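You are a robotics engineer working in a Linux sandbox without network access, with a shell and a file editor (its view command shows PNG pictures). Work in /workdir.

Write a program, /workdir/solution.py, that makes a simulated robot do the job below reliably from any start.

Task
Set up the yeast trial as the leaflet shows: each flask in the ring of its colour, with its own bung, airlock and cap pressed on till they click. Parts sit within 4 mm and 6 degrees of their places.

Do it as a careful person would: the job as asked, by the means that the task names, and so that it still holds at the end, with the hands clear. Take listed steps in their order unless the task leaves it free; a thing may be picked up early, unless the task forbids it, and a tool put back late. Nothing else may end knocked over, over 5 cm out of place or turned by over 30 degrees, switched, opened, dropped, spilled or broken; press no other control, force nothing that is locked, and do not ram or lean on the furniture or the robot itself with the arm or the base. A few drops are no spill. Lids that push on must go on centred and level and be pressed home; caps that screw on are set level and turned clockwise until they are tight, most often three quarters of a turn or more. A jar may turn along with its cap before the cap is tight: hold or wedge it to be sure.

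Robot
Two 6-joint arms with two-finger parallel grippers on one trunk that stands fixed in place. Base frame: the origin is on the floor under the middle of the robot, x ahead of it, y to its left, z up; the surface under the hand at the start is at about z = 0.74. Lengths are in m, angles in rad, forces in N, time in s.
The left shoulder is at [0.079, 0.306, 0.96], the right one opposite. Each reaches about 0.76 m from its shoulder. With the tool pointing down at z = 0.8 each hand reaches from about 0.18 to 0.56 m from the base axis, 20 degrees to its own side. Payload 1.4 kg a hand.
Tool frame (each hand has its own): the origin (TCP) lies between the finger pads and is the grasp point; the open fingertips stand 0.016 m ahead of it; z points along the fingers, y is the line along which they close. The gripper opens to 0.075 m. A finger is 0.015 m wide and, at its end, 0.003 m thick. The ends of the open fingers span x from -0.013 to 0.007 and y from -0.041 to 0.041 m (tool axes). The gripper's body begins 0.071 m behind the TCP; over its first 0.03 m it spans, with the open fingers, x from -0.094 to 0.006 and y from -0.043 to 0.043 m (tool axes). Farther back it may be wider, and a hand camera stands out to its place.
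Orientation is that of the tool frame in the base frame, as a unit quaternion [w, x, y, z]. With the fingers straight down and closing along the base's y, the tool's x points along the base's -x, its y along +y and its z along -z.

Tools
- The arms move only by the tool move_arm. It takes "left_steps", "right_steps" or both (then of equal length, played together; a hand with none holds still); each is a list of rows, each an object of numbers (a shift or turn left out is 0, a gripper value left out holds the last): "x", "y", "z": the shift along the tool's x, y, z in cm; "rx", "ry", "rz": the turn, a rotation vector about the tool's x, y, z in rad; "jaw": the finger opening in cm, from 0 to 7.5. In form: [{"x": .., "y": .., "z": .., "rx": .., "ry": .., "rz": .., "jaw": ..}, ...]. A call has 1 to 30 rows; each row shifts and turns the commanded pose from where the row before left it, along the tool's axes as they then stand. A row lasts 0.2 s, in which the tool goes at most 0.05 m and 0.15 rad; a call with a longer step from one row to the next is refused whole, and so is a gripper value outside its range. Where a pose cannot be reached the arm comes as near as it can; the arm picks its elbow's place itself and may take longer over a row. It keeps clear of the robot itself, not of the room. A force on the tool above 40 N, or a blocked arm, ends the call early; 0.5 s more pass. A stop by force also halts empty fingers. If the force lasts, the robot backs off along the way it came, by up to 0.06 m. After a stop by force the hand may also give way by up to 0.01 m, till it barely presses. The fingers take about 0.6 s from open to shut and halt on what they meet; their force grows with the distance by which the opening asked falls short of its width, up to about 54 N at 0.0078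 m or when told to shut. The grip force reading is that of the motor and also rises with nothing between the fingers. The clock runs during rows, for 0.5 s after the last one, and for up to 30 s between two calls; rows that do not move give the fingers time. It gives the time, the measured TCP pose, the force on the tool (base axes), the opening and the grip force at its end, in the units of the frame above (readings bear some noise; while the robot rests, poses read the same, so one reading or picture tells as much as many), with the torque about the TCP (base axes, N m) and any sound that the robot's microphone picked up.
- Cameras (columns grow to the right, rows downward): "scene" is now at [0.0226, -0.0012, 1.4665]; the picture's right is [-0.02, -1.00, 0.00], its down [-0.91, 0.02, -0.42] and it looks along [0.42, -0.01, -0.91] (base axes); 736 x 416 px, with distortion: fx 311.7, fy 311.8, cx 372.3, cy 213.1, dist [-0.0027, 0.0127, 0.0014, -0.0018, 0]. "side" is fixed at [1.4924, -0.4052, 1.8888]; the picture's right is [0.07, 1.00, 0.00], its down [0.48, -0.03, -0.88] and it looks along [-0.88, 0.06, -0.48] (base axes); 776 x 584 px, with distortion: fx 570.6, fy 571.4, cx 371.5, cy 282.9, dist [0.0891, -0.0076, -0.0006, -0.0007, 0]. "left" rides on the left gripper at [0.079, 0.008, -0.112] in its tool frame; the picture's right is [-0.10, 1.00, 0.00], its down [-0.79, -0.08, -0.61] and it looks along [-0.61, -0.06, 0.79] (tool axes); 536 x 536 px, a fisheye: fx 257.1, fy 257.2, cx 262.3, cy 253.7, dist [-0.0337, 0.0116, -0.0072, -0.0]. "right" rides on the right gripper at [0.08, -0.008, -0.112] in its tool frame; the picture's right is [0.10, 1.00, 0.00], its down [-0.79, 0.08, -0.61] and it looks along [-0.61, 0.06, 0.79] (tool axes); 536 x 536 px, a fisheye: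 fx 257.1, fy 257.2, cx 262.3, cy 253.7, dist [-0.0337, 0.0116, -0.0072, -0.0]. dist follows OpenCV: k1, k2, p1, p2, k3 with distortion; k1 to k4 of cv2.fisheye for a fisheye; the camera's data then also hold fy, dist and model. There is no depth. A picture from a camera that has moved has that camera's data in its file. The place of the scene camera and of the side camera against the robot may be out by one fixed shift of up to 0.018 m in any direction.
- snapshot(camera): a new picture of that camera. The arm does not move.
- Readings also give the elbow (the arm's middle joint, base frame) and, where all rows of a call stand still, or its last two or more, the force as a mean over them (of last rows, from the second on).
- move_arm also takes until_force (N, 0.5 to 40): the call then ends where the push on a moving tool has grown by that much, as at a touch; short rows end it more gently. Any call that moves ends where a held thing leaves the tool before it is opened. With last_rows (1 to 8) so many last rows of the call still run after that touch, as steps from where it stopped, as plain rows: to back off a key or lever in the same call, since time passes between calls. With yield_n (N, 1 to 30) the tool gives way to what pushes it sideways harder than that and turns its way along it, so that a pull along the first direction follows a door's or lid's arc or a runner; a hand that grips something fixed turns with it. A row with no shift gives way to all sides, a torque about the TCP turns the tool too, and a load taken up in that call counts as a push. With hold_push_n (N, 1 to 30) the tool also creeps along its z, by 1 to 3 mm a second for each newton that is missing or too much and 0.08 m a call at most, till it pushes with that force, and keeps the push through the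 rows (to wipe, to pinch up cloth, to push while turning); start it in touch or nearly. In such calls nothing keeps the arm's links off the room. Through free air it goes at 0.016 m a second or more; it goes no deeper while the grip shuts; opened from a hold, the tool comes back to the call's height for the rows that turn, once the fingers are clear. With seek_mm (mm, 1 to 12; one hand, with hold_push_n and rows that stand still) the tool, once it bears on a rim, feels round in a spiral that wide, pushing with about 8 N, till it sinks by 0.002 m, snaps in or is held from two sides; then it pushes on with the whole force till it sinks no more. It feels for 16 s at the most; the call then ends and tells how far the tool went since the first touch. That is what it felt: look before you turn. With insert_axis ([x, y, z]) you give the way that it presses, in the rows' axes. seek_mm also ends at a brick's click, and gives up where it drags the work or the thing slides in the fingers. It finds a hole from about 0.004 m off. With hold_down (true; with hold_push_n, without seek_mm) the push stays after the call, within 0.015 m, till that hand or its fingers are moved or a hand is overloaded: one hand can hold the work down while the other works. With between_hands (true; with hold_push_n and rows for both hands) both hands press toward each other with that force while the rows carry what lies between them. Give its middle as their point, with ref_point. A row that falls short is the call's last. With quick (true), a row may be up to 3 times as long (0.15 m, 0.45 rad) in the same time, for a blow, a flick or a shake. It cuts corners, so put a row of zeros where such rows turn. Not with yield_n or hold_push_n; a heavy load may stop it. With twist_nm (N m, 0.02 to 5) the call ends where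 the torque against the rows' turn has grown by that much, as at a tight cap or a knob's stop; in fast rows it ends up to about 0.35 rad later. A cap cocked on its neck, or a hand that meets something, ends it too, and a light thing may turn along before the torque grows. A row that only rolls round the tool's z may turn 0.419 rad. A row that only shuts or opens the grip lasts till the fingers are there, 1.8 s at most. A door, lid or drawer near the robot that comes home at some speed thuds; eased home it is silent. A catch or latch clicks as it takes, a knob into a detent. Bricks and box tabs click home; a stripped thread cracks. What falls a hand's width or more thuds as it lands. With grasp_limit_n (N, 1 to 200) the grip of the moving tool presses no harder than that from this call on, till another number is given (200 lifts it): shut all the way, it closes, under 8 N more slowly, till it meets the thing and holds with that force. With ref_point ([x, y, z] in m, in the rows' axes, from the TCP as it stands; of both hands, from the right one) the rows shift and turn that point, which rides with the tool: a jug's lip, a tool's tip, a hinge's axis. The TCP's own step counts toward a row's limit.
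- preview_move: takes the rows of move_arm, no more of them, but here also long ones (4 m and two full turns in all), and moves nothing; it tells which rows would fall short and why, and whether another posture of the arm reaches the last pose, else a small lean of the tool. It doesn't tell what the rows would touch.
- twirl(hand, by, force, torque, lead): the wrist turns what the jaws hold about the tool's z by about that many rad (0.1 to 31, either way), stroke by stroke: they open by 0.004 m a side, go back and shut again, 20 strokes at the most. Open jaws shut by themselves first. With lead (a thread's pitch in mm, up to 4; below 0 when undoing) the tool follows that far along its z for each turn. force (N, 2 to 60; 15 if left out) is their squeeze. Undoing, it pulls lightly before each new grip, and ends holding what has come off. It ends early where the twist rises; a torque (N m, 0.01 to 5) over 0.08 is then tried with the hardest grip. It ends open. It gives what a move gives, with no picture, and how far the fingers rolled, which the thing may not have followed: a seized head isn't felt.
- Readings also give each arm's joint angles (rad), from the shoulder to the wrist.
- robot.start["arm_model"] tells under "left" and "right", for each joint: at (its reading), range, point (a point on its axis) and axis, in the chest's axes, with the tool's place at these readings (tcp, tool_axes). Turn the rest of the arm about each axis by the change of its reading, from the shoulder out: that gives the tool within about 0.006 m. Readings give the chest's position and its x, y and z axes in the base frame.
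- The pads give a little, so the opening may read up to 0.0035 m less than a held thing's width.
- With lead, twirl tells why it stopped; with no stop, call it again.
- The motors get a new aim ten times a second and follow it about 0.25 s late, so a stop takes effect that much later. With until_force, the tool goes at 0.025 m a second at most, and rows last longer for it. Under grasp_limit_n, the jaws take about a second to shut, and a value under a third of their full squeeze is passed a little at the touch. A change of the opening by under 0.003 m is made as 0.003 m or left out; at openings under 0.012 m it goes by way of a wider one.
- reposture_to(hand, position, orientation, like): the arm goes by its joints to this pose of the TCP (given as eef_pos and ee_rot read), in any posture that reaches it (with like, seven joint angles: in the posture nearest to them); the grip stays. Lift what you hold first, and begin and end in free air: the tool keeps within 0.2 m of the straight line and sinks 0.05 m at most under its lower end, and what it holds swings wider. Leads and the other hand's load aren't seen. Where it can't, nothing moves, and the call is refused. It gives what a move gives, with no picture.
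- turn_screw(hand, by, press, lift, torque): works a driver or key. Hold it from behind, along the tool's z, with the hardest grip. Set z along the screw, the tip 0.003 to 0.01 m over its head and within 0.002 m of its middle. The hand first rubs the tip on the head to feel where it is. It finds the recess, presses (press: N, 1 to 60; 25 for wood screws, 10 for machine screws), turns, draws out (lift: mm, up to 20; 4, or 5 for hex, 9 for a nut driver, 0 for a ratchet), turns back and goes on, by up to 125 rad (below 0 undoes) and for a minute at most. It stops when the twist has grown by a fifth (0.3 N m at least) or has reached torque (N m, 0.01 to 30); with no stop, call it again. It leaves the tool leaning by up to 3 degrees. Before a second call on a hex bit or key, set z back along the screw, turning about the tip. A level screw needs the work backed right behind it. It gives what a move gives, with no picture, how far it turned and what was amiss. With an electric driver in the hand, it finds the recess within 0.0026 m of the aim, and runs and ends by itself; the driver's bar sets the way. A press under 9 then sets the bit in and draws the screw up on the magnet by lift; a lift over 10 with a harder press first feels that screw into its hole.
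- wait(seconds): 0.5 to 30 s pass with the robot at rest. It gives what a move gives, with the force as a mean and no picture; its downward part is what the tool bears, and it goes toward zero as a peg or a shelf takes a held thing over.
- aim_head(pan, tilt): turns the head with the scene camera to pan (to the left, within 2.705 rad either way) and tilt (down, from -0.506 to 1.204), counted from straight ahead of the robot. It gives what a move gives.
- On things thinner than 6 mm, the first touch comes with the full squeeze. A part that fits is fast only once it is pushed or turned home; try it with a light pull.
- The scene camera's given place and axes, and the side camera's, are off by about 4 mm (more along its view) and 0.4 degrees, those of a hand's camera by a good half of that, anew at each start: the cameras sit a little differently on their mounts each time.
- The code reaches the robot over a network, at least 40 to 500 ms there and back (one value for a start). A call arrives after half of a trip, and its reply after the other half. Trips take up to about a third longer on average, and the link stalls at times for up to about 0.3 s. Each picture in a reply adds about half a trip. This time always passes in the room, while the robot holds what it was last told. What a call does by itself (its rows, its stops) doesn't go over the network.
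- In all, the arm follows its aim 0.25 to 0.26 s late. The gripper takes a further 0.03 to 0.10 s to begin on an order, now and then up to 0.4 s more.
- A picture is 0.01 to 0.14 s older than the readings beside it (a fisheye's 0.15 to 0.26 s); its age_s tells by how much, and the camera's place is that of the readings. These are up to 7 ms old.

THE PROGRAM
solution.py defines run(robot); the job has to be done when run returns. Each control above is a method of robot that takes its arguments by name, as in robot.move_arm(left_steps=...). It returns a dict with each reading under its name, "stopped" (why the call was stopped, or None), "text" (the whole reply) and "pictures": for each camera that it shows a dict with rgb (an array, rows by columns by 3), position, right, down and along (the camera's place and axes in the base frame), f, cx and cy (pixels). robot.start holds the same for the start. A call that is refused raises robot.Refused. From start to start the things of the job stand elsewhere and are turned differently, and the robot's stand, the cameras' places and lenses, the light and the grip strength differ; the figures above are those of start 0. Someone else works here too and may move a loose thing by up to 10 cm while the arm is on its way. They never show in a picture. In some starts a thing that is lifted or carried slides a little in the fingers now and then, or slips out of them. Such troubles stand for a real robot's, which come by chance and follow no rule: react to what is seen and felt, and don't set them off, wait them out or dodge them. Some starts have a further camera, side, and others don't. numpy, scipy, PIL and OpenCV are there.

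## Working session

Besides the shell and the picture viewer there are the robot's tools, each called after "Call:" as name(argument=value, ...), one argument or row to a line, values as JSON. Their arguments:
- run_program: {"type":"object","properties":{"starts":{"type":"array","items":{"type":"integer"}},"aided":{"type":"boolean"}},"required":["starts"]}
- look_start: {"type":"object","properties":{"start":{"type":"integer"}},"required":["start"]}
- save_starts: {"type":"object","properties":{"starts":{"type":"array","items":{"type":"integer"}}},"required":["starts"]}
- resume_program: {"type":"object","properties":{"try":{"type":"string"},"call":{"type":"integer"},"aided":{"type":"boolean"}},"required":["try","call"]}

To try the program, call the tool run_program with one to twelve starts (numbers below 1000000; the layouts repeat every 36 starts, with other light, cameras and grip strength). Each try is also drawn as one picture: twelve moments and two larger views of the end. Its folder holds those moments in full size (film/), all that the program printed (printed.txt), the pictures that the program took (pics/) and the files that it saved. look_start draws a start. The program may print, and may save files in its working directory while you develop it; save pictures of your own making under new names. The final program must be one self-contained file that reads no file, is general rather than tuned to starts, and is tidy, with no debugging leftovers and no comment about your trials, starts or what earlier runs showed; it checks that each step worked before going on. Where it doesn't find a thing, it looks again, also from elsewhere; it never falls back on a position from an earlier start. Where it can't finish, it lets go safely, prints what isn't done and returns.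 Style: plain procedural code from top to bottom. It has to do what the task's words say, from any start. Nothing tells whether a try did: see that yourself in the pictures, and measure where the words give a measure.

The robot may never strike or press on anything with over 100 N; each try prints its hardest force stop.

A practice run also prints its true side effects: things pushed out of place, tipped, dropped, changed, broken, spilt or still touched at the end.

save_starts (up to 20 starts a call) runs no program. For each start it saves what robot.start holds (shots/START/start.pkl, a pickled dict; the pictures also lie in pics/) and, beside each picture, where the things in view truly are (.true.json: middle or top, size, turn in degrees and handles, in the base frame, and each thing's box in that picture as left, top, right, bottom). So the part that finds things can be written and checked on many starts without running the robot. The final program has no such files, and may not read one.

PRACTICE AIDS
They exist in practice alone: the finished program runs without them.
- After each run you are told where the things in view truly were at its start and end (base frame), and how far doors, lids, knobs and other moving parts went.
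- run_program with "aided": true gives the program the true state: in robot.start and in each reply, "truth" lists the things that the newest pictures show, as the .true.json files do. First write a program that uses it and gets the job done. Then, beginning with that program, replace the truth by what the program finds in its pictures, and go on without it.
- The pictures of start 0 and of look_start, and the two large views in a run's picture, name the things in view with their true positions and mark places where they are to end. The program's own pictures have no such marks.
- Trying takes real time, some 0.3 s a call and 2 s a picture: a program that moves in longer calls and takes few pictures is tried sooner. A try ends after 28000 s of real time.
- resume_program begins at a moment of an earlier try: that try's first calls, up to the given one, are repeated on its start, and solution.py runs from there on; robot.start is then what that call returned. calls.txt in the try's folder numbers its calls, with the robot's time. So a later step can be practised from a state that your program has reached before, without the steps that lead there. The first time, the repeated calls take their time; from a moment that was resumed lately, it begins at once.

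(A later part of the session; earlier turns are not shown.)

```bash
cd /workdir && cat src/d_pic.py src/e_move.py
```

```text
# ---------------------------------------------------------------- pictures

def project(picture, points):
    """Pixels of points given in the fisheye camera's axes."""
    radius = np.hypot(points[..., 0], points[..., 1])
    angle = np.arctan2(radius, points[..., 2])
    scale = angle * np.polyval(np.r_[picture["dist"][3::-1], 1], angle ** 2) / np.maximum(radius, 1e-12)
    return points[..., :2] * scale[..., None] * [picture["f"], picture["fy"]] + [picture["cx"], picture["cy"]]


def pixels_of(view, points):
    return project(view["picture"], (points - view["eye"]) @ view["axes"])


def pixel_slopes(view, points):
    """Change of the pixels with the points."""
    here = pixels_of(view, points)
    return np.stack([pixels_of(view, points + step) - here for step in np.eye(3) * 1e-5], -1) / 1e-5


def sample(image, pixels, mode=cv2.INTER_LINEAR):
    pixels = pixels.astype(np.float32)
    if pixels.ndim == 2:
        return sample(image, pixels[None], mode)[0]
    return cv2.remap(image, pixels[..., 0], pixels[..., 1], mode)


def tints(rgb):
    """For each colour, how much each pixel looks like it (0 to 1)."""
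    level = np.log(cv2.GaussianBlur(rgb.astype(np.float32), (0, 0), 0.6) + 8)
    a, b = level[..., 0] - level[..., 1], level[..., 1] - level[..., 2]
    lead = dict(red=a - np.maximum(b, 0), yellow=b - 1.3 * np.maximum(a, 0) - 0.05, blue=-a - b)
    return {colour: np.tanh(np.maximum(value, 0) / 0.7) for colour, value in lead.items()}


def take_view(w, hand):
    picture = w["robot"].snapshot(camera=hand)["pictures"][hand]
    view = dict(hand=hand, picture=picture, tint=tints(picture["rgb"]), q=dict(w["q"]), gap=dict(w["gap"]))
    set_camera(w, view)
    view["robot"] = robot_depth(w, view)
    return view


def set_camera(w, view):
    p, axes = true_chain(w, view["hand"], view["q"][view["hand"]])[:2]
    position, camera = w["mount"][view["hand"]]
    view["eye"], view["axes"] = p + axes @ position, axes @ camera


def scene_of(w, view):
    """Kind, colour, middle and frame of every known part when the view was taken."""
    scene = {("socket", n): ("socket", n, p, np.eye(3)) for n, p in enumerate(w["sockets"])}
    for thing in known_things(w):
        p, axis = pose_of(w, thing, view["q"])
        scene[thing["kind"], thing["colour"]] = (thing["kind"], thing["colour"], p, frame_of(axis))
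    return scene


def hand_planes(gap):
    """The fingers and the body of a gripper as sets of half spaces n.p <= d in the tool frame."""
    fingers = [[(1, 0, 0, 7.5), (0, 0, 1, 17), (0, 0, -1, 72), (-1, 0, 0.95, 27), (0, -side, 0, 0.7 - gap / 2 / MM),
                (0, side, 0.27, gap / 2 / MM + 8.5)] for side in (1, -1)]
    body = [(1, 0, 0, 8), (-1, 0, 0, 96), (0, 1, 0, 56), (0, -1, 0, 56), (0, 0, 1, -61), (0, 0, -1, 115)]
    return np.array(fingers + [body]) * [1, 1, 1, MM]


def robot_depth(w, view):
    """Distance at which the robot itself blocks each pixel; zero outside the lens's circle."""
    picture = view["picture"]
    height, width = picture["rgb"].shape[:2]
    x, y = np.meshgrid((np.arange(0.5, width, 2) - picture["cx"]) / picture["f"],
                       (np.arange(0.5, height, 2) - picture["cy"]) / picture["fy"])
    radius = angle = np.hypot(x, y) + 1e-9
    for _ in range(3):
        angle = radius / np.polyval(np.r_[picture["dist"][3::-1], 1], angle ** 2)
    rays = np.stack([x * np.sin(angle) / radius, y * np.sin(angle) / radius, np.cos(angle)], -1) @ view["axes"].T
    rays = rays.reshape(-1, 3).T.astype(np.float32)
    depth = np.where(radius.ravel() < 0.98, 9.0, 0.0).astype(np.float32)
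    for hand in HANDS:
        p, axes = true_chain(w, hand, view["q"][hand])[:2]
        for planes in hand_planes(view["gap"][hand]):
            normals = (planes[:, :3] @ axes.T).astype(np.float32)
            slope = normals @ rays + np.float32(1e-9)
            crossing = (planes[:, 3] - normals @ (view["eye"] - p)).astype(np.float32)[:, None] / slope
            enter, leave = np.where(slope < 0, crossing, 0).max(0), np.where(slope > 0, crossing, 9).min(0)
            depth = np.where(enter < leave, np.minimum(depth, enter), depth)
    far = OTHER[view["hand"]]
    centres, radii = robot_balls(w, far, view["q"][far][None], view["gap"][far])
    for centre, size in zip(centres[0, HAND_BALLS:] - view["eye"], radii[HAND_BALLS:]):
        along = centre.astype(np.float32) @ rays
        depth = np.where((along > 0) & (centre @ centre - along ** 2 < size ** 2), np.minimum(depth, along - size), depth)
    depth = cv2.resize(depth.reshape(x.shape).astype(np.float32), (width, height), interpolation=cv2.INTER_NEAREST)
    return cv2.erode(depth, np.ones((5, 5)))


def outline(profile, eye, spacing):
    """Points on the border of a turned part's visible surface, with tangents and outward directions."""
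    away, facing = np.hypot(eye[0], eye[1]), np.arctan2(eye[1], eye[0])
    lengths = np.linalg.norm(np.diff(profile, axis=0), axis=1)
    slopes = np.diff(profile, axis=0) / lengths[:, None]
    normals = slopes[:, ::-1] * [1, -1]
    rows = [np.zeros((0, 8))]
    for i, (r, z) in enumerate(profile):
        count = int(np.clip(2 * np.pi * r / spacing, 8, 90)) if r else 0
        angles = (np.arange(count) + 0.5) * 2 * np.pi / max(count, 1)
        below, above = [normals[j, 0] * (away * np.cos(angles) - r) + normals[j, 1] * (eye[2] - z) > 0
                        if 0 <= j < len(normals) else np.zeros(count, bool) for j in (i - 1, i)]
        for j, chosen, sign in ((i - 1, below & ~above, 1), (i, above & ~below, -1)):
            if chosen.any():
                rows.append(np.c_[angles[chosen], np.tile([r, z, 0, 1, 0, *(sign * slopes[j])], (chosen.sum(), 1))])
    for start, end, length, slope, normal in zip(profile, profile[1:], lengths, slopes, normals):
        count = int(min(length / spacing, 24))
        lead = normal[0] * start[0] - normal[1] * (eye[2] - start[1])
        if count and normal[0] > 0.1 and abs(lead) < normal[0] * away:
            points = start + np.outer((np.arange(count) + 0.5) / count, end - start)
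            for angle in np.array([1, -1]) * np.arccos(lead / (normal[0] * away)):
                rows.append(np.c_[np.full(count, angle), points, np.tile([slope[0], 0, slope[1], *normal], (count, 1))])
    angle, r, z, radial, around, axial, out_r, out_z = np.vstack(rows).T
    c, s = np.cos(angle + facing), np.sin(angle + facing)
    return (np.c_[r * c, r * s, z], np.c_[radial * c - around * s, radial * s + around * c, axial],
            np.c_[out_r * c, out_r * s, out_z])


def ray_hits(item, eye, rays):
    """Distance along each ray at which it is inside a part; infinite where it misses."""
    kind, _, p, frame = item
    profile, eye, rays = SOLID[kind], (eye - p) @ frame, rays @ frame
    rising = np.diff(profile[:, 1]) > 0
    low, high = profile[:-1][rising], profile[1:][rising]
    taper = (high[:, 0] - low[:, 0]) / (high[:, 1] - low[:, 1])
    climb = rays[:, 2:] + 1e-12
    t0, t1 = (low[:, 1] - eye[2]) / climb, (high[:, 1] - eye[2]) / climb
    near, far = np.maximum(np.minimum(t0, t1), 0), np.maximum(t0, t1)
    start = low[:, 0] + taper * (eye[2] - low[:, 1])
    level = (rays[:, :2] ** 2).sum(1, keepdims=True)
    drift = rays[:, :2] @ eye[:2, None]
    best = np.clip((start * taper * climb - drift) / np.maximum(level - (taper * climb) ** 2, 1e-9), near, far)
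    t = np.stack([near, best, far])
    square = (level * t + 2 * drift) * t + eye[:2] @ eye[:2]
    inside = (square < (start + taper * climb * t) ** 2).any(0) & (square.max(0) > profile[-1, 0] ** 2) & (far > near)
    return np.where(inside, best, np.inf).min(1)


def find_edges(view, item, scene, reach):
    """For the visible points of a part's outline, the offsets (pixels) of the nearest edges of its colour."""
    kind, colour, p, frame = item
    eye, focal = view["eye"], view["picture"]["f"]
    points, tangents, outward = [v @ frame.T for v in outline(PROFILE[kind], (eye - p) @ frame, 2.5 * np.linalg.norm(eye - p) / focal)]
    points = points + p
    distance = np.linalg.norm(points - eye, axis=1)
    rays = unit(points - eye)
    normals = unit(np.cross(rays, tangents))
    normals *= np.sign((normals * outward).sum(1))[:, None]
    beside = rays + normals * 1.5 / focal
    pixels = pixels_of(view, points)
    if not len(points):
        return None
    visible = sample(view["robot"], pixels, cv2.INTER_NEAREST) > distance + 0.004
    if kind == "flask":
        facing = -(rays * unit(points - p - np.outer((points - p) @ frame[:, 2], frame[:, 2]))).sum(1)
        visible &= np.where(np.abs(tangents @ frame[:, 2]) > 0.5, np.abs(rays @ frame[:, 2]) < 0.75, facing > 0.3)
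    else:
        visible &= np.isinf(ray_hits(item, eye, beside))
    for other in scene:
        if other[:2] != item[:2] and np.linalg.norm(np.cross(rays, other[2] - eye), axis=1).min() < 0.072:
            hit = ray_hits(other, eye, beside)
            visible &= np.isinf(hit) if other[1] == colour and other[0] != "flask" else hit > distance + 0.02 * (other[1] == colour and kind == "bung")
    if visible.sum() < 6:
        return None
    points, pixels, normals, rays = points[visible], pixels[visible], normals[visible], rays[visible]
    slopes = pixel_slopes(view, points)
    across = unit(np.einsum("nij,nj->ni", slopes, np.cross(normals, rays))[:, ::-1] * [1, -1])
    gradient = np.einsum("ni,nij->nj", across, slopes)
    sign = np.sign((gradient * normals).sum(1))[:, None]
    offset, found = search_edges(view, colour, pixels, across * sign, reach)
    return dict(rows=np.c_[np.cross(points, gradient), gradient] * sign, offset=offset, found=found, pixels=pixels)


def search_edges(view, colour, pixels, across, reach):
    """Looks along each normal for where the colour ends, then for the steepest change there."""
    steps = np.arange(-2 * reach - 8, 2 * reach + 9) / 2
    line = pixels[:, None] + steps[:, None] * across[:, None]
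    total = np.cumsum(sample(view["tint"][colour], line), 1)
    inner = np.arange(8, len(steps) - 8)
    drop = (total[:, inner - 1] - total[:, inner - 6] - total[:, inner + 5] + total[:, inner]) / 5
    rows = np.arange(len(pixels))[:, None]
    best = np.argmax(drop * np.exp(-0.5 * (steps[inner] / reach) ** 2), 1)[:, None]
    window = sample(view["picture"]["rgb"], line, cv2.INTER_CUBIC)[rows, inner[best] + np.arange(-7, 8)].astype(float)
    contrast = window[:, 10:13].mean(1) - window[:, 2:5].mean(1)
    change = np.einsum("nkc,nc->nk", window[:, 2:] - window[:, :-2], unit(contrast))
    peak = np.argmax(change[:, 3:-3], 1)[:, None] + 3
    weight = np.maximum(change[rows, peak + np.arange(-3, 4)] - 0.4 * change[rows, peak], 0)
    fine = peak[:, 0] - 6 + weight @ np.arange(-3, 4) / (weight.sum(1) + 1e-6)
    return steps[inner[best[:, 0]]] + fine / 2, (drop[rows, best][:, 0] > 0.1) & (np.linalg.norm(contrast, axis=1) > 12)


def calibrate_mount(w, hand, views):
    """Corrects the camera's place on the hand by where it sees the open fingertips."""
    lines = [((6, 3.2, 10), (6, 8.7, -10), (0, 1, 0)), ((-12, 1.1, 13), (-25, 1.1, 0), (0, -1, 0)),
             ((3, 0.3, 16), (-8, 0.3, 16), (0, -1, 0)), ((6, 1.0, 14.8), (6, 1.6, 14.8), (0, 0, 1))]
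    position, camera = w["mount"][hand]
    local = dict(picture=views[0]["picture"], eye=position, axes=camera)
    steps = np.arange(-11, 11.1, 0.5)
    rows, offsets = [], []
    for side, (start, end, outward) in itertools.product((1, -1), lines):
        points = (np.linspace(start, end, 8) * MM + [0, views[0]["gap"][hand] / 2, 0]) * [1, side, 1]
        pixels, slope = pixels_of(local, points), pixel_slopes(local, points[4:5])[0]
        across = unit((pixels[-1] - pixels[0])[::-1] * [1, -1])
        across *= np.sign(across @ slope @ (np.array(outward) * [1, side, 1]))
        readings = []
        for view in views:
            level = sample(view["picture"]["rgb"][..., 0].astype(np.float32), pixels[:, None] + steps[:, None] * across)
            rise = np.gradient(level.mean(0))
            weight = np.maximum(rise - rise.max() / 2, 0) * (np.abs(steps - steps[np.argmax(rise)]) < 2.5)
            if rise.max() > 6:
                readings.append(weight @ steps / weight.sum())
        if readings:
            rows.append(across @ slope)
            offsets.append(np.median(readings))
    if len(rows) >= 6:
        rows = np.array(rows)
        shift = np.linalg.solve(rows.T @ rows + np.eye(3) * (0.6 / (2.5 * MM)) ** 2, rows.T @ offsets)
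        w["mount"][hand] = position - shift, camera


# ---------------------------------------------------------------- room and motion

def finger_balls():
    """Balls (x, y, z, radius) that fill the +y finger of a shut gripper."""
    balls = []
    for z in (14.4, 11, 7, 2, -5, -14, -26, -40, -56):
        radius, back = 1.5 + (16 - z) / 8, -11 - (16 - z) * 0.92
        balls += [(x, radius, z, radius) for x in np.linspace(6.5 - radius, back + radius, 4)]
    return np.array(balls) * MM


FINGER = finger_balls()
PALM = np.array([(x, y, -76, 9) for x in (-88, -58, -29, 0) for y in (-48, -16, 16, 48)]
                + [(x, y, -94, 24) for x in (-75, -15) for y in (-33, 33)] + [(15, 0, -122, 14), (45, 0, -128, 14)]) * MM
WRIST = np.array([(-46, 0, z, 34) for z in (-115, -145, -175, -200)] + [(84, 0, -123, 23), (-110, 0, -170, 38)]) * MM
HAND_BALLS = 2 * len(FINGER) + len(PALM)


def robot_balls(w, hand, q, gap):
    """Centres (for each row of joint angles) and radii of balls that fill an arm."""
    finger = FINGER + [0, gap / 2, 0, 0]
    balls = np.vstack([finger, finger * [1, -1, 1, 1], PALM, WRIST])
    p, axes, joints, _ = true_chain(w, hand, q)
    share = np.linspace(0, 1, 5)[:, None]
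    links = [joints[:, i, None] * (1 - share) + joints[:, i + 1, None] * share for i in (1, 2)]
    centres = np.concatenate([p[:, None] + balls[:, :3] @ np.swapaxes(axes, 1, 2), links[0][:, 2:], links[1][:, 1:]], 1)
    return centres, np.r_[balls[:, 3], np.full(7, 0.05)]


def box(low, high, origin=np.zeros(3), frame=np.eye(3)):
    return origin + frame @ np.add(low, high) / 2, frame, np.subtract(high, low) / 2, False


def drum(p, axis, radius, bottom, top):
    return p + axis * (bottom + top) / 2, frame_of(axis), np.array([radius, radius, (top - bottom) / 2]), True


def solids_of(w, hand=None, without=()):
    """Everything that a hand has to keep off, as boxes and cylinders."""
    solids = list(w["blocks"])
    rings = [pose_of(w, thing)[0] for thing in known_things(w) if thing["kind"] == "ring"]
    if rings:
        along = rings[2] - rings[0]
        solids.append(box((-0.142, -0.057, -0.03), (0.142, 0.057, PLATE - RING_LEVEL), rings[1], spin(2, np.arctan2(along[1], along[0]))))
    for thing in known_things(w):
        if not any(thing is other for other in without) and (not hand or thing["hand"] != hand):
            solids += [drum(*pose_of(w, thing), *row) for row in BULK[thing["kind"]]]
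    if hand:
        centres, radii = robot_balls(w, OTHER[hand], w["q"][OTHER[hand]][None], w["gap"][OTHER[hand]])
        kept = []
        for centre, radius in list(zip(centres[0], radii + 0.025))[::-1]:
            if all(np.linalg.norm(centre - other) + radius > size + 0.015 for other, size in kept):
                kept.append((centre, radius))
        solids += [drum(centre, UP, 0.9 * radius, -0.9 * radius, 0.9 * radius) for centre, radius in kept]
    return solids


def clearance(centres, radii, solids):
    """For each row of balls, the least distance to the solids (up to 4 cm)."""
    room = np.full(len(centres), 0.04)
    if not len(centres):
        return room
    low, high = centres.min(0) - radii[:, None] - 0.04, centres.max(0) + radii[:, None] + 0.04
    for middle, frame, half, is_round in solids:
        extent = np.abs(frame) @ half
        near = ((low < middle + extent) & (high > middle - extent)).all(1)
        if near.any():
            local = np.abs((centres[:, near] - middle) @ frame)
            if is_round:
                local[..., 0] = local[..., 1] = np.hypot(local[..., 0], local[..., 1])
            beyond = (local - half)[..., int(is_round):]
            distance = np.linalg.norm(np.maximum(beyond, 0), axis=-1) + np.minimum(beyond.max(-1), 0)
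            room = np.minimum(room, (distance - radii[near]).min(1))
    return room


def held_by(w, hand):
    return next((thing for thing in known_things(w) if thing["hand"] == hand), None)


def part_balls(kind, p, axis):
    """Balls along a part's axis that about fill it."""
    rows = [(z, r) for r, bottom, top in BULK[kind] for z in np.linspace(bottom + min(r, top - bottom) / 2, top - min(r, top - bottom) / 2, 2)]
    heights, radii = np.array(rows).T
    return p[..., None, :] + heights[:, None] * axis[..., None, :], radii


def room_along(w, hand, q, solids):
    """Clearance of an arm and its load at each row of joint angles; negative where a flask would lean."""
    room = clearance(*robot_balls(w, hand, q, w["gap"][hand]), solids)
    load = held_by(w, hand)
    if load:
        p, axis = pose_of(w, load, {hand: q})
        room = np.minimum(room, clearance(*part_balls(load["kind"], p, axis), solids))
        if load["kind"] == "flask":
            room[axis[:, 2] < min(np.cos(14 * DEG), pose_of(w, load)[1][2] - 0.01)] = -1
    return room


def send(w, hand, aims, jaw=None, **options):
    """Commands the joint angles row by row; tells whether all rows ran as asked."""
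    before = w["aim"][hand] - w["read"][hand]
    for first in range(0, len(aims), 30):
        chunk = np.vstack([w["aim"][hand], aims[first:first + 30]])
        p, axes = chain(hand, chunk)[:2]
        steps = np.c_[np.einsum("nij,ni->nj", axes[:-1], np.diff(p, axis=0)) * 100,
                      np.einsum("nij,ni->nj", axes[:-1], turn_between(axes[:-1], axes[1:]))]
        rows = [dict(zip(("x", "y", "z", "rx", "ry", "rz"), step.tolist())) for step in steps]
        if jaw is not None:
            rows[0]["jaw"] = 100 * float(np.clip(jaw, 0, 0.075))
        reply = w["robot"].move_arm(**{hand + "_steps": rows}, **options)
        take_reading(w, reply)
        if reply["stopped"] or "as far as" in reply["text"] or "would meet" in reply["text"]:
            w["aim"][hand], w["drag"][hand] = w["read"][hand], np.zeros(6)
            return False
        w["aim"][hand] = chunk[-1]
    w["drag"][hand] = np.clip(w["drag"][hand] + w["aim"][hand] - w["read"][hand] - before, -JOINT_DRAG, JOINT_DRAG)
    return True


def follow(w, hand, joints, pace, jaw=None, **options):
    """Moves along densely given joint angles at about pace (m) a row, leading each joint by its friction."""
    p, axes = chain(hand, joints)[:2]
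    effort = np.max([np.linalg.norm(np.diff(p, axis=0), axis=1) / pace,
                     np.linalg.norm(turn_between(axes[:-1], axes[1:]), axis=1) / np.minimum(0.115, 6 * pace),
                     np.abs(np.diff(joints, axis=0)).max(1) / 0.14], 0)
    done = np.r_[0, np.cumsum(effort + 1e-9)]
    weights = np.ones(int(done[-1]) + 2)
    weights[[0, -1]] = 0.5
    marks = np.cumsum(weights) / weights.sum() * done[-1]
    aims = np.stack([np.interp(marks, done, column) for column in joints.T], 1)
    last = joints[-1] - joints[max(0, np.searchsorted(done, done[-1] - 2) - 1)]
    urge = np.clip(last / (0.06 * DEG), -1, 1)
    extra = np.abs(urge) * (np.sign(urge) * 0.8 * JOINT_DRAG - w["drag"][hand])
    aims += w["aim"][hand] - w["q"][hand] + extra * np.minimum(1, np.arange(1, len(aims) + 1) / 2)[:, None]
    return send(w, hand, aims, jaw, **options)


def straight_joints(w, hand, p, axes):
    """Joint angles along the straight line from the tool's present pose, and their least margin."""
    here, now = tool_pose(w, hand)
    share = np.linspace(0, 1, 12)[:, None]
    joints, margin = solve_joints(w, hand, here + share * (p - here), turn(share * turn_between(now, axes)) @ now)
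    return joints + w["q"][hand] - joints[0], margin[1:].min()


def glide(w, hand, p, axes, pace=0.012, jaw=None, **options):
    """Takes the tool straight to a pose; tells whether it went without a stop."""
    joints, margin = straight_joints(w, hand, p, axes)
    if margin < -0.04:
        raise Trouble("a straight move is out of reach")
    return follow(w, hand, joints, pace, jaw, **options)


def settle(w, hand, p, axes, tolerance=0.6 * MM):
    """Works off what the soft joints leave of a move."""
    for _ in range(4):
        here, now = tool_pose(w, hand)
        if np.linalg.norm(p - here) < tolerance and np.linalg.norm(turn_between(now, axes)) < 15 * tolerance:
            return
        glide(w, hand, p, axes, 0.006)


def levers(w, hand, q, point):
    """How a point that rides with the hand moves with each joint."""
    points, hinges = true_chain(w, hand, q)[2:]
    return np.cross(hinges, point - points)


def strain(w, hand, q, point):
    """How far the soft joints' aims must lie from their angles to push down on a point with 1 N."""
    return -levers(w, hand, q, point)[..., 2] / STIFFNESS


def give(w, hand, q, point):
    """How far that strain takes the commanded pose from the point."""
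    return np.linalg.norm((strain(w, hand, q, point)[..., None] * levers(w, hand, q, point)).sum(-2), axis=-1)


def shift_aim(w, hand, aim):
    """Eases the joints' aims to new values while the hand bears on something."""
    rows, drag = 2 + int(np.abs(aim - w["aim"][hand]).max() / (1.2 * DEG)), w["drag"][hand]
    done = send(w, hand, np.linspace(w["aim"][hand], aim, rows + 1)[1:])
    if not w["reply"]["stopped"]:
        w["aim"][hand], w["drag"][hand] = aim, drag
    return done


def relax(w, hand):
    """Takes all strain off the joints, so that the hand does not spring when it lets go."""
    shift_aim(w, hand, w["read"][hand])
    w["drag"][hand] = np.zeros(6)


def set_jaw(w, hand, gap, **options):
    send(w, hand, np.tile(w["aim"][hand], (4, 1)), gap, **options)


def joint_line(start, end):
    return np.linspace(start, end, 3 + int(np.abs(end - start).max() / 0.03))


def waypoints(w, hand, ends):
    """Postures above and around both ends of a way."""
    count = 40
    p, axes = [np.repeat(v, count, 0) for v in true_chain(w, hand, ends)[:2]]
    wide = np.tile(np.clip(np.arange(count) - 9, 0, 20) / 20, len(ends))
    swing, twist, pull, lift = w["rng"].uniform([-1, -1, 0, 0.03], [1, 1, 0.3, 0.27], (len(p), 4)).T
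    out = np.einsum("nij,nj->ni", spin(2, swing * wide), p - shoulder(hand))
    out[:, :2] *= 1 - pull[:, None] * np.minimum(1, 0.3 + wide)[:, None]
    axes = spin(2, (swing + twist) * wide) @ axes
    joints, margin = solve_joints(w, hand, shoulder(hand) + out + lift[:, None] * UP, axes)
    return joints[margin > 0.03]


def plan_way(w, hand, goal):
    """Joint angles of a free way to the goal, with the clearance at each; None if there is none."""
    solids = solids_of(w, hand)
    ends = np.array([w["q"][hand], goal])
    end_points, end_room = chain(hand, ends)[0], room_along(w, hand, ends, solids)
    extra = np.vstack([waypoints(w, hand, ends), REST[hand]])
    nodes = np.vstack([ends, extra[room_along(w, hand, extra, solids) > 0.02]])
    lengths = np.linalg.norm((nodes[:, None] - nodes) * [1, 1, 0.8, 0.4, 0.4, 0.3], axis=2) + 0.15
    rooms = {}
    for _ in range(150):
        came_from = dijkstra(lengths, indices=1, return_predecessors=True)[1]
        if came_from[0] < 0:
            break
        route = [0]
        while route[-1] != 1:
            route.append(came_from[route[-1]])
        legs = list(zip(route, route[1:]))
        for a, b in legs:
            if (a, b) not in rooms:
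                line = joint_line(nodes[a], nodes[b])
                rooms[a, b] = room_along(w, hand, line, solids)
                away = np.linalg.norm(chain(hand, line)[0][:, None] - end_points, axis=2)
                if (rooms[a, b] < np.minimum(0.022, (end_room - 0.002 + 0.12 * away).min(1))).any():
                    lengths[a, b] = lengths[b, a] = np.inf
                    break
        else:
            return (np.vstack([joint_line(nodes[a], nodes[b]) for a, b in legs]), np.concatenate([rooms[leg] for leg in legs]))
    return None


def travel(w, hand, goal, jaw=None):
    """Takes an arm to a posture, around everything known."""
    load = held_by(w, hand)
    for _ in range(3):
        way = plan_way(w, hand, goal)
        if way:
            pace = np.clip(way[1][1:], 0.008, 0.026 if load and load["kind"] == "flask" else 0.04)
            if follow(w, hand, way[0], pace, jaw):
                return
            if load:
                break
    raise Trouble("no free way for the %s arm" % hand)
```

```bash
cd /workdir && cat src/f_find.py src/g_plan.py
```

```text
# ---------------------------------------------------------------- finding things

def plan_points(height, cell=CELL):
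    """The work area as a grid of points; rows go along x and columns along y."""
    x, y = np.meshgrid(np.arange(AREA[0], AREA[1], cell), np.arange(AREA[2], AREA[3], cell), indexing="ij")
    return np.stack([x, y, np.full_like(x, height)], -1)


def flatten(view, images, points):
    """A view's images laid on a level grid, and how well it sees each point."""
    pixels = pixels_of(view, points)
    line = view["eye"] - points
    distance = np.linalg.norm(line, axis=-1)
    seen = (sample(view["robot"], pixels, cv2.INTER_NEAREST) > distance) & (distance < 0.6)
    return [sample(image, pixels) for image in images], (seen * line[..., 2] / distance ** 4).astype(np.float32)


def stencil(inside, outside):
    """A filter that gives 1 where all of inside is coloured and none of outside."""
    return (inside / inside.sum() - outside / outside.sum()).astype(np.float32)


def peaks(response, count, least, apart):
    response, found = response.copy(), []
    while len(found) < count and response.max() > least:
        row, column = np.unravel_index(response.argmax(), response.shape)
        found.append((row, column))
        cv2.circle(response, (int(column), int(row)), int(apart), -9, -1)
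    return found


def spot_rings(view):
    """Where one view shows the rings, by colour, if they are spaced as on the carrier."""
    points = plan_points(RING_LEVEL + 0.007)
    maps, weight = flatten(view, [view["tint"][colour] for colour in COLOURS], points)
    radius = np.hypot(*np.mgrid[-22:23, -22:23]) * CELL
    shape = stencil(np.abs(radius - 0.04) < 0.006, (radius < 0.024) | (np.abs(radius - 0.06) < 0.004))
    spots = {}
    for colour, tint in zip(COLOURS, maps):
        response = cv2.filter2D(tint * (weight > 0), -1, shape) * (cv2.blur((weight > 0) * 1.0, (25, 25)) > 0.8)
        for cell in peaks(response, 1, 0.25, 1):
            spots[colour] = points[cell]
    pairs = [(a, b) for a, b in itertools.combinations(spots, 2)
             if abs(np.linalg.norm(spots[a] - spots[b]) / RING_PITCH / (COLOURS.index(b) - COLOURS.index(a)) - 1) < 0.2]
    return {colour: spots[colour] for pair in pairs for colour in pair}


def riders(w):
    """The rings and all that stands in them."""
    return [thing for thing in known_things(w) if thing["kind"] == "ring" or thing["placed"]]


def loosen_carrier(w, shift, twist):
    """Allows for the carrier having moved, and each flask within its ring."""
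    middle = stored_pose(w, w["things"]["ring", "yellow"])[0]
    modes = np.zeros((len(w["x"]), 9))
    for thing in riders(w):
        rows, own = slice(thing["slot"], thing["slot"] + 3), 3 + 2 * COLOURS.index(thing["colour"])
        modes[rows, :3] = np.c_[np.eye(3)[:, :2] * shift, np.cross(UP, stored_pose(w, thing)[0] - middle) * twist]
        modes[rows, own:own + 2] = np.eye(3)[:, :2] * min(shift, 1.5 * MM) * thing["placed"]
    w["cov"] += modes @ modes.T


def set_rings(w, spots, shift, twist):
    order = np.array([COLOURS.index(colour) - 1 for colour in spots])
    step, middle = np.polyfit(order, np.array(list(spots.values())) * [1, 1, 0], 1)
    for n, colour in enumerate(COLOURS):
        set_thing(w, w["things"]["ring", colour], middle + (n - 1) * RING_PITCH * unit(step) + RING_LEVEL * UP, UP, 0.1 * MM, 0)
    loosen_carrier(w, shift, twist)


def sight(w, view, thing, pixel, point):
    """Updates the filter from the pixel at which a point of a part shows."""
    set_camera(w, view)
    slopes = pixel_slopes(view, point[None])[0]
    rows = np.c_[np.cross(point, slopes), slopes] @ relative_twist(w, view, thing)
    constrain(w, rows, pixel - pixels_of(view, point), 3.0)


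def find_rings(w, views):
    """Finds the carrier and ties both arms to it."""
    sightings = [(view, spot_rings(view)) for view in views]
    sightings = sorted([s for s in sightings if s[1]], key=lambda s: (-len(s[1]), np.linalg.norm(s[0]["eye"] - next(iter(s[1].values())))))
    if len({view["hand"] for view, _ in sightings}) < 2:
        return False
    set_rings(w, sightings[0][1], 0.05, 0.15)
    marks = [(view, w["things"]["ring", colour], pixels_of(view, point)) for view, spots in sightings for colour, point in spots.items()
             if np.linalg.norm(point - pose_of(w, w["things"]["ring", colour])[0]) < 0.11]
    for view, ring, pixel in marks:
        sight(w, view, ring, pixel, pose_of(w, ring)[0] + 0.007 * UP)
    set_rings(w, {colour: pose_of(w, w["things"]["ring", colour])[0] for colour in COLOURS}, 0.008, 0.03)
    for view in [view for view, _ in sightings] + views:
        observe(w, view)
    return True


def top_view(w, views, height):
    """The views merged into one picture from above, as logarithms of the colours."""
    points = plan_points(height, FINE_CELL)
    total, weights = 0, 1e-3
    for view in views:
        level = np.log(view["picture"]["rgb"].astype(np.float32) + 8)
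        (image, free), weight = flatten(view, [level, unexplained(w, view)], points)
        weight *= free + 0.001
        usual = np.median(image[weight > 0][::50], 0).mean() if weight.any() else 0
        total, weights = total + (image - usual) * weight[..., None], weights + weight[..., None]
    return points, total / weights


def best_matches(points, image, shape, size, count):
    """Places and frames at which a pattern (pieces, each an inside and an outside) fits an image best."""
    grid = np.moveaxis(np.mgrid[-size:size + 1, -size:size + 1] * FINE_CELL, 0, -1)
    best, angles = np.full(image.shape, -9, np.float32), np.zeros(image.shape)
    for angle in np.arange(-18, 18.1, 1) * DEG:
        pieces = shape(*np.moveaxis(grid @ spin(2, angle)[:2, :2], -1, 0))
        response = np.mean([np.sqrt(np.maximum(cv2.filter2D(image, -1, stencil(*piece)), 0)) for piece in pieces], 0) ** 2
        best, angles = np.maximum(best, response), np.where(response > best, angle, angles)
    return [(points[cell], spin(2, angles[cell])) for cell in peaks(best, count, 0.015, 0.26 / FINE_CELL)]


def socket_shape(x, y):
    radii = [np.hypot(x, y + n * SOCKET_PITCH) for n in (-1, 0, 1)]
    return [(np.abs(r - 0.0105) < 0.003, (r < 0.004) + 0.2 * (np.abs(r - 0.019) < 0.002)) for r in radii]


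def board_shape(x, y):
    sides = np.array([x, y, -x, -y]) - np.tile(BOARD_HALF, 2)[:, None, None] + 0.003
    beyond = sides.max(0)
    return [((np.abs(beyond) < 0.003) & (side == beyond), (np.abs(np.abs(beyond) - 0.012) < 0.003) & (side == beyond)) for side in sides]


def leaflet_shape(x, y):
    beyond = np.maximum(-x, np.abs(y) - LEAFLET_HALF)
    return [((beyond < 0) & (x < 0.025), (np.abs(beyond - 0.014) < 0.012) & (x < 0.025))]


def find_rack(w, views):
    points, image = top_view(w, views, SOCKET_TOP)
    for p, frame in best_matches(points, image[..., 1], socket_shape, 52, 1):
        w["sockets"] = [p + n * SOCKET_PITCH * frame[:, 1] for n in (-1, 0, 1)]
        w["rack"] = [drum(top, UP, 0.0155, -0.03, 0) for top in w["sockets"]]
        w["rack"].append(box((-0.021, -0.116, -0.04), (0.021, 0.116, RACK - SOCKET_TOP), p, frame))


def find_furniture(w, views):
    """Finds the boards and the leaflet, and notes what the hands must keep off."""
    points, image = top_view(w, views, BOARD)
    on_table = cv2.erode(cv2.medianBlur(np.uint8(image[..., 1] > -0.55), 31) * image.any(-1), np.ones((7, 7)))
    lines = np.clip(cv2.GaussianBlur(image[..., 1], (0, 0), 3) - image[..., 1], 0, 0.1) * on_table
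    white = np.clip(0.3 - image[..., 0] + image[..., 2], 0, 0.3) * (image[..., 2] > 0) * (points[..., 0] > 0.4)
    leaflets = best_matches(points + [0.005, 0, TABLE - BOARD], white.astype(np.float32), leaflet_shape, 122, 1)
    w["boards"] = best_matches(points + [0.002, 0, -BOARD], lines, board_shape, 110, 2)
    w["blocks"] = fixed_blocks() + w["rack"]
    w["blocks"] += [box((0, -0.22, -0.02), (0.12, 0.22, 0.31), p, frame @ spin(1, LEAFLET_LEAN)) for p, frame in leaflets]
    for p, frame in w["boards"]:
        w["blocks"].append(box(np.r_[-BOARD_HALF, TABLE - 0.02], np.r_[BOARD_HALF, BOARD], p, frame))
        for edge in np.vstack([np.diag(BOARD_HALF - 0.002), -np.diag(BOARD_HALF - 0.002)]):
            half = np.where(edge == 0, BOARD_HALF, 0.004)
            w["blocks"].append(box(np.r_[edge - half, TABLE - 0.02], np.r_[edge + half, BOARD_RIM], p, frame))
    return len(w["boards"]) == 2 and bool(leaflets)


def fixed_blocks():
    """The table, the robot's own stand, and what lies beyond the work area."""
    return [box((0.1, -1, 0.5), (1.2, 1, TABLE)), box((-0.4, -0.5, 0.77), (0.165, 0.5, 0.855)),
            box((0.1, -1, 0.5), (1.2, AREA[2] + 0.02, 0.89)), drum(np.array([-0.05, 0, 0.85]), UP, 0.06, 0, 0.7),
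            *[drum(shoulder(hand), UP, 0.055, -0.11, 0.03) for hand in HANDS]]


def floor_at(w, p):
    """Height of the board or the table under a point, and how far that surface stays level."""
    beyond = min([(np.abs((p - middle) @ frame)[:2] - BOARD_HALF).max() for middle, frame in w["boards"]], default=1)
    return (BOARD, -beyond - 0.005) if beyond < 0 else (TABLE, beyond)


def stand(w, thing, floor):
    """Tells the filter that a part stands level on a floor, if it looks so."""
    p, axis = stored_pose(w, thing)
    miss = floor - BULK[thing["kind"]][0, 1] - p[2]
    if abs(miss) < 0.005 and axis[2] > 0.985:
        constrain(w, state_rows(w, thing)[2:5], np.r_[miss, -axis[:2]], np.array([0.4 * MM, 0.4 * DEG, 0.4 * DEG]))


def stand_all(w, things):
    for thing in things:
        p = stored_pose(w, thing)[0]
        floor, level = floor_at(w, p)
        if level > (0.034 if thing["kind"] == "flask" else 0.02) and all(np.linalg.norm((p - s)[:2]) > 0.05 for s in w["sockets"]):
            stand(w, thing, floor)


def unexplained(w, view):
    """The pixels of a view that no known part covers."""
    free = np.ones(view["robot"].shape, np.float32)
    angles = np.linspace(0, 2 * np.pi, 17)
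    for kind, _, p, frame in scene_of(w, view).values():
        circles = [p + np.c_[r * np.cos(angles), r * np.sin(angles), np.full(17, z)] @ frame.T for r, z in SOLID[kind]]
        pixels = pixels_of(view, np.array(circles)).clip(-999, 999).astype(np.int32)
        if (p - view["eye"]) @ view["axes"][:, 2] < 0.03:
            continue
        if kind == "ring":
            cv2.polylines(free, list(pixels), True, 0, 5)
        else:
            cv2.fillConvexPoly(free, cv2.convexHull(pixels.reshape(-1, 2)), 0)
    return free


def colour_votes(w, views, height):
    """For each colour, the share of the views that show it at each point of a level grid."""
    points = plan_points(height)
    votes, total = 0, 1.0
    for view in views:
        maps, weight = flatten(view, [view["tint"][colour] for colour in COLOURS] + [unexplained(w, view)], points)
        weight = np.sqrt(np.maximum(weight, 0)) * maps[3]
        votes, total = votes + np.array(maps[:3]) * weight, total + weight
    return points, dict(zip(COLOURS, votes / total))


def guesses(w, views, kinds, height):
    """Rough poses (kind, colour, middle, axis) for the missing parts, from the colours at one height."""
    if all(w["things"][key]["known"] for key in itertools.product(kinds, COLOURS)):
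        return
    points, votes = colour_votes(w, views, height)
    x, y = np.mgrid[-20:21, -20:21] * CELL
    radius = np.hypot(x, y)
    headings = [np.array([np.cos(a), np.sin(a), 0]) for a in np.arange(24) * 15 * DEG]
    for colour in COLOURS:
        wanted = [kind for kind in kinds if not w["things"][kind, colour]["known"]]
        blobs = cv2.filter2D(votes[colour], -1, stencil(radius < 0.017, np.abs(radius - 0.03) < 0.003))
        for cell in peaks(blobs, 5, 0.06, 0.025 / CELL) if wanted else []:
            for kind, level, axis in STANCES["high" if height > 0.8 else "low"]:
                if kind in wanted:
                    yield from ((kind, colour, points[cell] * [1, 1, 0] + level * UP, a) for a in ([axis * UP] if axis else headings[::4]))
        if "airlock" in wanted and height < 0.8:
            responses = []
            for axis in headings:
                along, across = x * axis[0] + y * axis[1], np.abs(x * axis[1] - y * axis[0])
                shape = across < np.interp(along, [-0.044, -0.043, -0.02, -0.005, 0.042, 0.043], [-1, 0.005, 0.005, 0.0155, 0.0155, -1])
                grown = [cv2.dilate(shape.astype(np.uint8), np.ones((n, n))) > 0 for n in (3, 7)]
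                responses.append(cv2.filter2D(votes[colour], -1, stencil(shape, grown[1] & ~grown[0])))
            for cell in peaks(np.max(responses, 0), 2, 0.15, 0.02 / CELL):
                axis = headings[np.argmax([response[cell] for response in responses])]
                for shift, sign in ((0, 1), (-0.012, 1), (0.015, -1), (0.03, -1)):
                    yield "airlock", colour, points[cell] + 0.004 * UP + shift * axis, sign * axis


def fit_guess(w, views, kind, colour, p, axis):
    """Fits a rough pose to the nearest views; gives the share of outline that agrees, and the pose."""
    views = [view for view in views if sample(view["robot"], pixels_of(view, p[None]), cv2.INTER_NEAREST)[0] > 0.9 * np.linalg.norm(p - view["eye"])]
    views = sorted(views, key=lambda view: np.linalg.norm(p - view["eye"]))[:7 if kind == "flask" else 5]
    scenes = [scene_of(w, view).values() for view in views]
    start = x = np.r_[p, axis]
    cov = spread(axis, np.array([8, 8, 5]) * MM, 0.03 if abs(axis[2]) > 0.9 else 0.3)
    for reach in (7, 5, 4, 3, 2, 2):
        p, axis = x[:3], unit(x[3:])
        seen = [find_edges(view, (kind, colour, p, frame_of(axis)), scene, reach) for view, scene in zip(views, scenes)]
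        count = 25 + sum(len(edges["offset"]) for edges in seen if edges)
        seen = [edges for edges in seen if edges and edges["found"].any()]
        if sum(edges["found"].sum() for edges in seen) < 0.35 * count:
            return 0, p, axis
        twist = pose_twist(p, axis)
        h, b = [sum(terms) for terms in zip(*[edge_terms(edges, np.zeros(6), 1.5 * reach) for edges in seen])]
        information = twist.T @ h @ twist
        x = start + posterior(cov, information) @ (twist.T @ b + information @ (x - start))
    return sum(agreement(edges) * len(edges["offset"]) for edges in seen) / count, x[:3], unit(x[3:])


def overlaps(w, kind, p, axis):
    parts = [thing for thing in known_things(w) if thing["kind"] != "ring"]
    solids = [drum(*pose_of(w, thing), *row) for thing in parts for row in BULK[thing["kind"]]]
    solids += w["rack"][:3] if axis[2] < 0.9 else []
    centres, radii = part_balls(kind, p[None], axis[None])
    return clearance(centres, 0.3 * radii, solids)[0] < 0


def find_parts(w, views, least):
    """Looks in the views for all parts that are missing; gives those found."""
    found = []
    for view in views:
        set_camera(w, view)
    for kinds, heights in ((ORDER[:1], [0.098]), (ORDER[1:], [0.01, 0.08])):
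        fits = [(*fit_guess(w, views, *guess), *guess[:2]) for height in heights for guess in guesses(w, views, kinds, BOARD + height)]
        for score, p, axis, kind, colour in sorted(fits, key=lambda fit: -fit[0]):
            thing = w["things"][kind, colour]
            if score > least and not thing["known"] and not overlaps(w, kind, p, axis):
                set_thing(w, thing, p, axis, 3 * MM, 0.03 if abs(axis[2]) > 0.95 else 0.08)
                thing["score"] = score
                found.append(thing)
    return found


# ---------------------------------------------------------------- choosing grips

def base_of(w, thing):
    """The part that a part goes into or onto."""
    return w["things"][(("ring",) + ORDER)[ORDER.index(thing["kind"])], thing["colour"]]


def seat_of(w, thing):
    """Where a part's middle and axis are once it is home."""
    p, axis = pose_of(w, base_of(w, thing))
    return p + SEAT[thing["kind"]] * axis, axis


def grips_of(kind):
    """Ways to hold a part across its axis: its middle and axis in the tool frame, and a cost."""
    angle, rank = [v.ravel() for v in np.meshgrid(np.arange(-135, 136, 7.5) * DEG, range(len(GRIP_FEET[kind])))]
    height = np.array(GRIP_FEET[kind])[rank] + 0.008 * np.abs(np.cos(angle)) + 0.009 * np.abs(np.sin(angle))
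    axis = UP @ tool_axes(0, angle)
    return [PINCH - height[:, None] * axis, axis, 0.4 * rank]


def holding_poses(middle, own_axis, p, axis, spins):
    """Tool poses, for each grip and each spin about the axis, at which a held part has this pose."""
    y = unit([0, 1, 0] - own_axis[:, 1:2] * own_axis)
    axes = frame_of(axis) @ spin(2, spins) @ np.stack([np.cross(y, own_axis), y, own_axis], 1)[:, None]
    return p - np.einsum("ksij,kj->ksi", axes, middle), axes


def rate_grips(w, hand, thing, grips, p, axis, pressing=False):
    """For each grip of a part at this pose: the least cost, and the spin and opening that give it."""
    lying = abs(axis[2]) < 0.7
    rolls = np.array([0, -10, 10, -20, 20, -30, 30]) * DEG
    spins = np.r_[rolls, rolls + np.pi] if lying else np.arange(0, 360, 10) * DEG
    tool, axes = holding_poses(*grips[:2], p, axis, spins)
    shifts = [0 * tool, -0.02 * axes[..., 2], -BACK_OFF * axes[..., 2], 0 * tool + 0.02 * UP, 0 * tool + LIFT * UP]
    joints, margin = solve_joints(w, hand, tool + np.array(shifts), axes)
    margin = margin.min(0)
    usable = (margin > 0.04) & (axes[..., 2, 2] < 0.2)
    gaps = WIDTH[thing["kind"]] + np.array(SIDE_ROOM)
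    cost = np.full((len(gaps),) + usable.shape, np.inf)
    own = [drum(p, axis, *row) for row in BULK[thing["kind"]]]
    solids = solids_of(w, None, [thing])
    under = [clearance((p - 0.004 * UP)[None, None], np.zeros(1), [s])[0] < 0.04 and np.linalg.norm((s[0] - p)[:2]) < 0.005
             or s[0][2] + s[2][2] < BOARD + 0.001 for s in solids]
    firm, loose = [[s for s, below in zip(solids, under) if below == wanted] for wanted in (True, False)]
    for n, gap in enumerate(gaps):
        q = joints[:, usable]
        centres, radii = robot_balls(w, hand, q.reshape(-1, 6), gap)
        centres = centres.reshape(*q.shape[:2], len(radii), 3).swapaxes(0, 1).reshape(q.shape[1], len(q) * len(radii), 3)
        body = np.tile(np.arange(len(radii)) >= 2 * len(FINGER), len(q))
        radii = np.tile(radii + np.minimum(0.35 * (radii - radii.min()), 0.008), len(q))
        free = (clearance(centres, radii, firm) > 0.3 * MM) & (clearance(centres[:, body], radii[body], own) > 0)
        room = np.full(len(free), -1.0)
        room[free] = clearance(centres[free], radii, loose)
        cost[n][usable] = np.where(room > -3 * MM, 2.5 * np.exp(-np.maximum(room, -0.01) / 0.003) + 0.3 * np.exp(-room / 0.015) + 0.35 * n, np.inf)
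    cost += 0.06 / np.maximum(margin, 0.04) + (6 * axes[..., 2, 1] ** 2 if lying else 0)
    if pressing:
        softness = give(w, hand, joints[0], p) / MOST_GIVE
        cost += 0.7 * softness ** 2 + (softness > 0.97) * (5 if thing["placed"] else 0.4)
    cost = cost.swapaxes(0, 1).reshape(len(tool), -1)
    best = cost.argmin(1)
    return cost.min(1), spins[best % len(spins)], gaps[best // len(spins)]


def rate_seating(w, hand, thing, grips):
    """As rate_grips() for a part's seat; the camera sees the part best from the side."""
    cost, spins, gaps = rate_grips(w, hand, thing, grips, *seat_of(w, thing), thing["kind"] != "flask")
    angle = np.arctan2(-grips[1][:, 0], -grips[1][:, 2])
    return cost + np.where(angle < 0, 1, 0.2) * (angle / (np.pi / 2)) ** 2, spins, gaps


def free_spots(w, thing):
    """Poses on the boards and between them where a part can be put down, with much room around."""
    kind = thing["kind"]
    middles = np.array([p for p, _ in w["boards"]])
    low, high = middles.min(0) - [0.12, 0.1, 0], middles.max(0) + [0.12, 0.1, 0]
    solids = [s for s in solids_of(w, None, [thing]) if s[0][2] + s[2][2] > BOARD + 0.001]
    size = max(BULK[kind][:, 0].max(), 0.043 if kind == "airlock" else 0)
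    spots = []
    for x, y in itertools.product(np.arange(max(low[0], 0.26), high[0], 0.025), np.arange(low[1], high[1], 0.025)):
        floor, level = floor_at(w, np.array([x, y, BOARD]))
        p = np.array([x, y, floor])
        room = clearance(p[None, None] + 0.012 * UP, np.array([size]), solids)[0]
        if level > size + 0.004 and room > 0.008:
            spots.append((room, p))
    chosen = []
    for room, p in sorted(spots, key=lambda spot: 0.03 * np.linalg.norm(spot[1][:2] - [0.4, 0]) - spot[0]):
        if all(np.linalg.norm(p - other) > 0.06 for other in chosen):
            chosen.append(p)
    poses = [(p - BULK[kind][0, 1] * UP, UP) for p in chosen if kind != "airlock"]
    if kind == "airlock" or pose_of(w, thing)[1][2] < -0.7:
        poses += [(p + (WIDTH[kind] / 2 + 0.5 * MM) * UP, spin(2, a)[:, 0]) for p in chosen for a in np.arange(0, 360, 30) * DEG]
    return poses


def best_move(hand, thing, grips, taking, onward, goal):
    """The cheapest way for a hand to take a part, given the cost of going on with each grip."""
    cost = taking[0] + grips[2] + onward
    k = cost.argmin()
    return dict(cost=cost[k], hand=hand, thing=thing, grip=[g[k:k + 1] for g in grips], spin=taking[1][k], gap=taking[2][k], goal=goal)


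def rate_some(w, hand, thing, grips, goal, others):
    """The costs of rate_grips(), worked out only for the grips whose other costs are finite."""
    keep, cost = np.isfinite(others), np.full(len(others), np.inf)
    cost[keep] = rate_grips(w, hand, thing, [g[keep] for g in grips], *goal)[0]
    return cost


def plan_move(w, thing):
    """The next move of a part: to its seat, or else to a spot from which that can be done."""
    grips = grips_of(thing["kind"])
    grips[2] += w["rng"].uniform(0, 0.5 * thing["failures"], len(grips[2]))
    taking = {hand: rate_grips(w, hand, thing, grips, *pose_of(w, thing), thing["placed"]) for hand in HANDS}
    seating = {hand: rate_seating(w, hand, thing, grips)[0] * (not thing["placed"] or 0.1) for hand in HANDS}
    best = min((best_move(hand, thing, grips, taking[hand], seating[hand], None) for hand in HANDS), key=lambda move: move["cost"])
    floor_cost = DETOUR + min(t[0].min() for t in taking.values()) + min(s.min() for s in seating.values())
    if best["cost"] < floor_cost + 1 or thing["placed"] or not np.isfinite(floor_cost):
        return best
    routes = []
    for goal in free_spots(w, thing):
        costs = {hand: rough_costs(w, hand, grips, goal) for hand in HANDS}
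        first, second = [min(HANDS, key=lambda hand: (costs[hand] + known[hand]).min()) for known in ({h: taking[h][0] for h in HANDS}, seating)]
        routes.append(((costs[first] + taking[first][0]).min() + (costs[second] + seating[second]).min(), first, second, goal))
    for rough, first, second, goal in sorted(routes, key=lambda route: route[0] + w["rng"].uniform(0, 0.15))[:12]:
        if rough + DETOUR < best["cost"] - 0.2:
            onward = DETOUR + (rate_some(w, second, thing, grips, goal, seating[second]) + seating[second]).min()
            onward += rate_some(w, first, thing, grips, goal, taking[first][0])
            best = min(best, best_move(first, thing, grips, taking[first], onward, goal), key=lambda move: move["cost"])
    return best


def rough_costs(w, hand, grips, goal):
    """As the costs of rate_grips(), by reach and by the camera's height alone."""
    spins = np.array([0, np.pi]) if abs(goal[1][2]) < 0.7 else np.arange(0, 360, 20) * DEG
    tool, axes = holding_poses(*grips[:2], *goal, spins)
    margin = solve_joints(w, hand, np.array([tool, tool + LIFT * UP]), axes)[1].min(0)
    lowest = np.min([tool[..., 2] + axes[..., 2, :] @ ball[:3] - ball[3] for ball in np.vstack([WRIST, PALM[:1]])], 0)
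    return np.where((margin > 0.04) & (lowest > BOARD + 0.01), 0.06 / np.maximum(margin, 0.04), np.inf).min(1)
```

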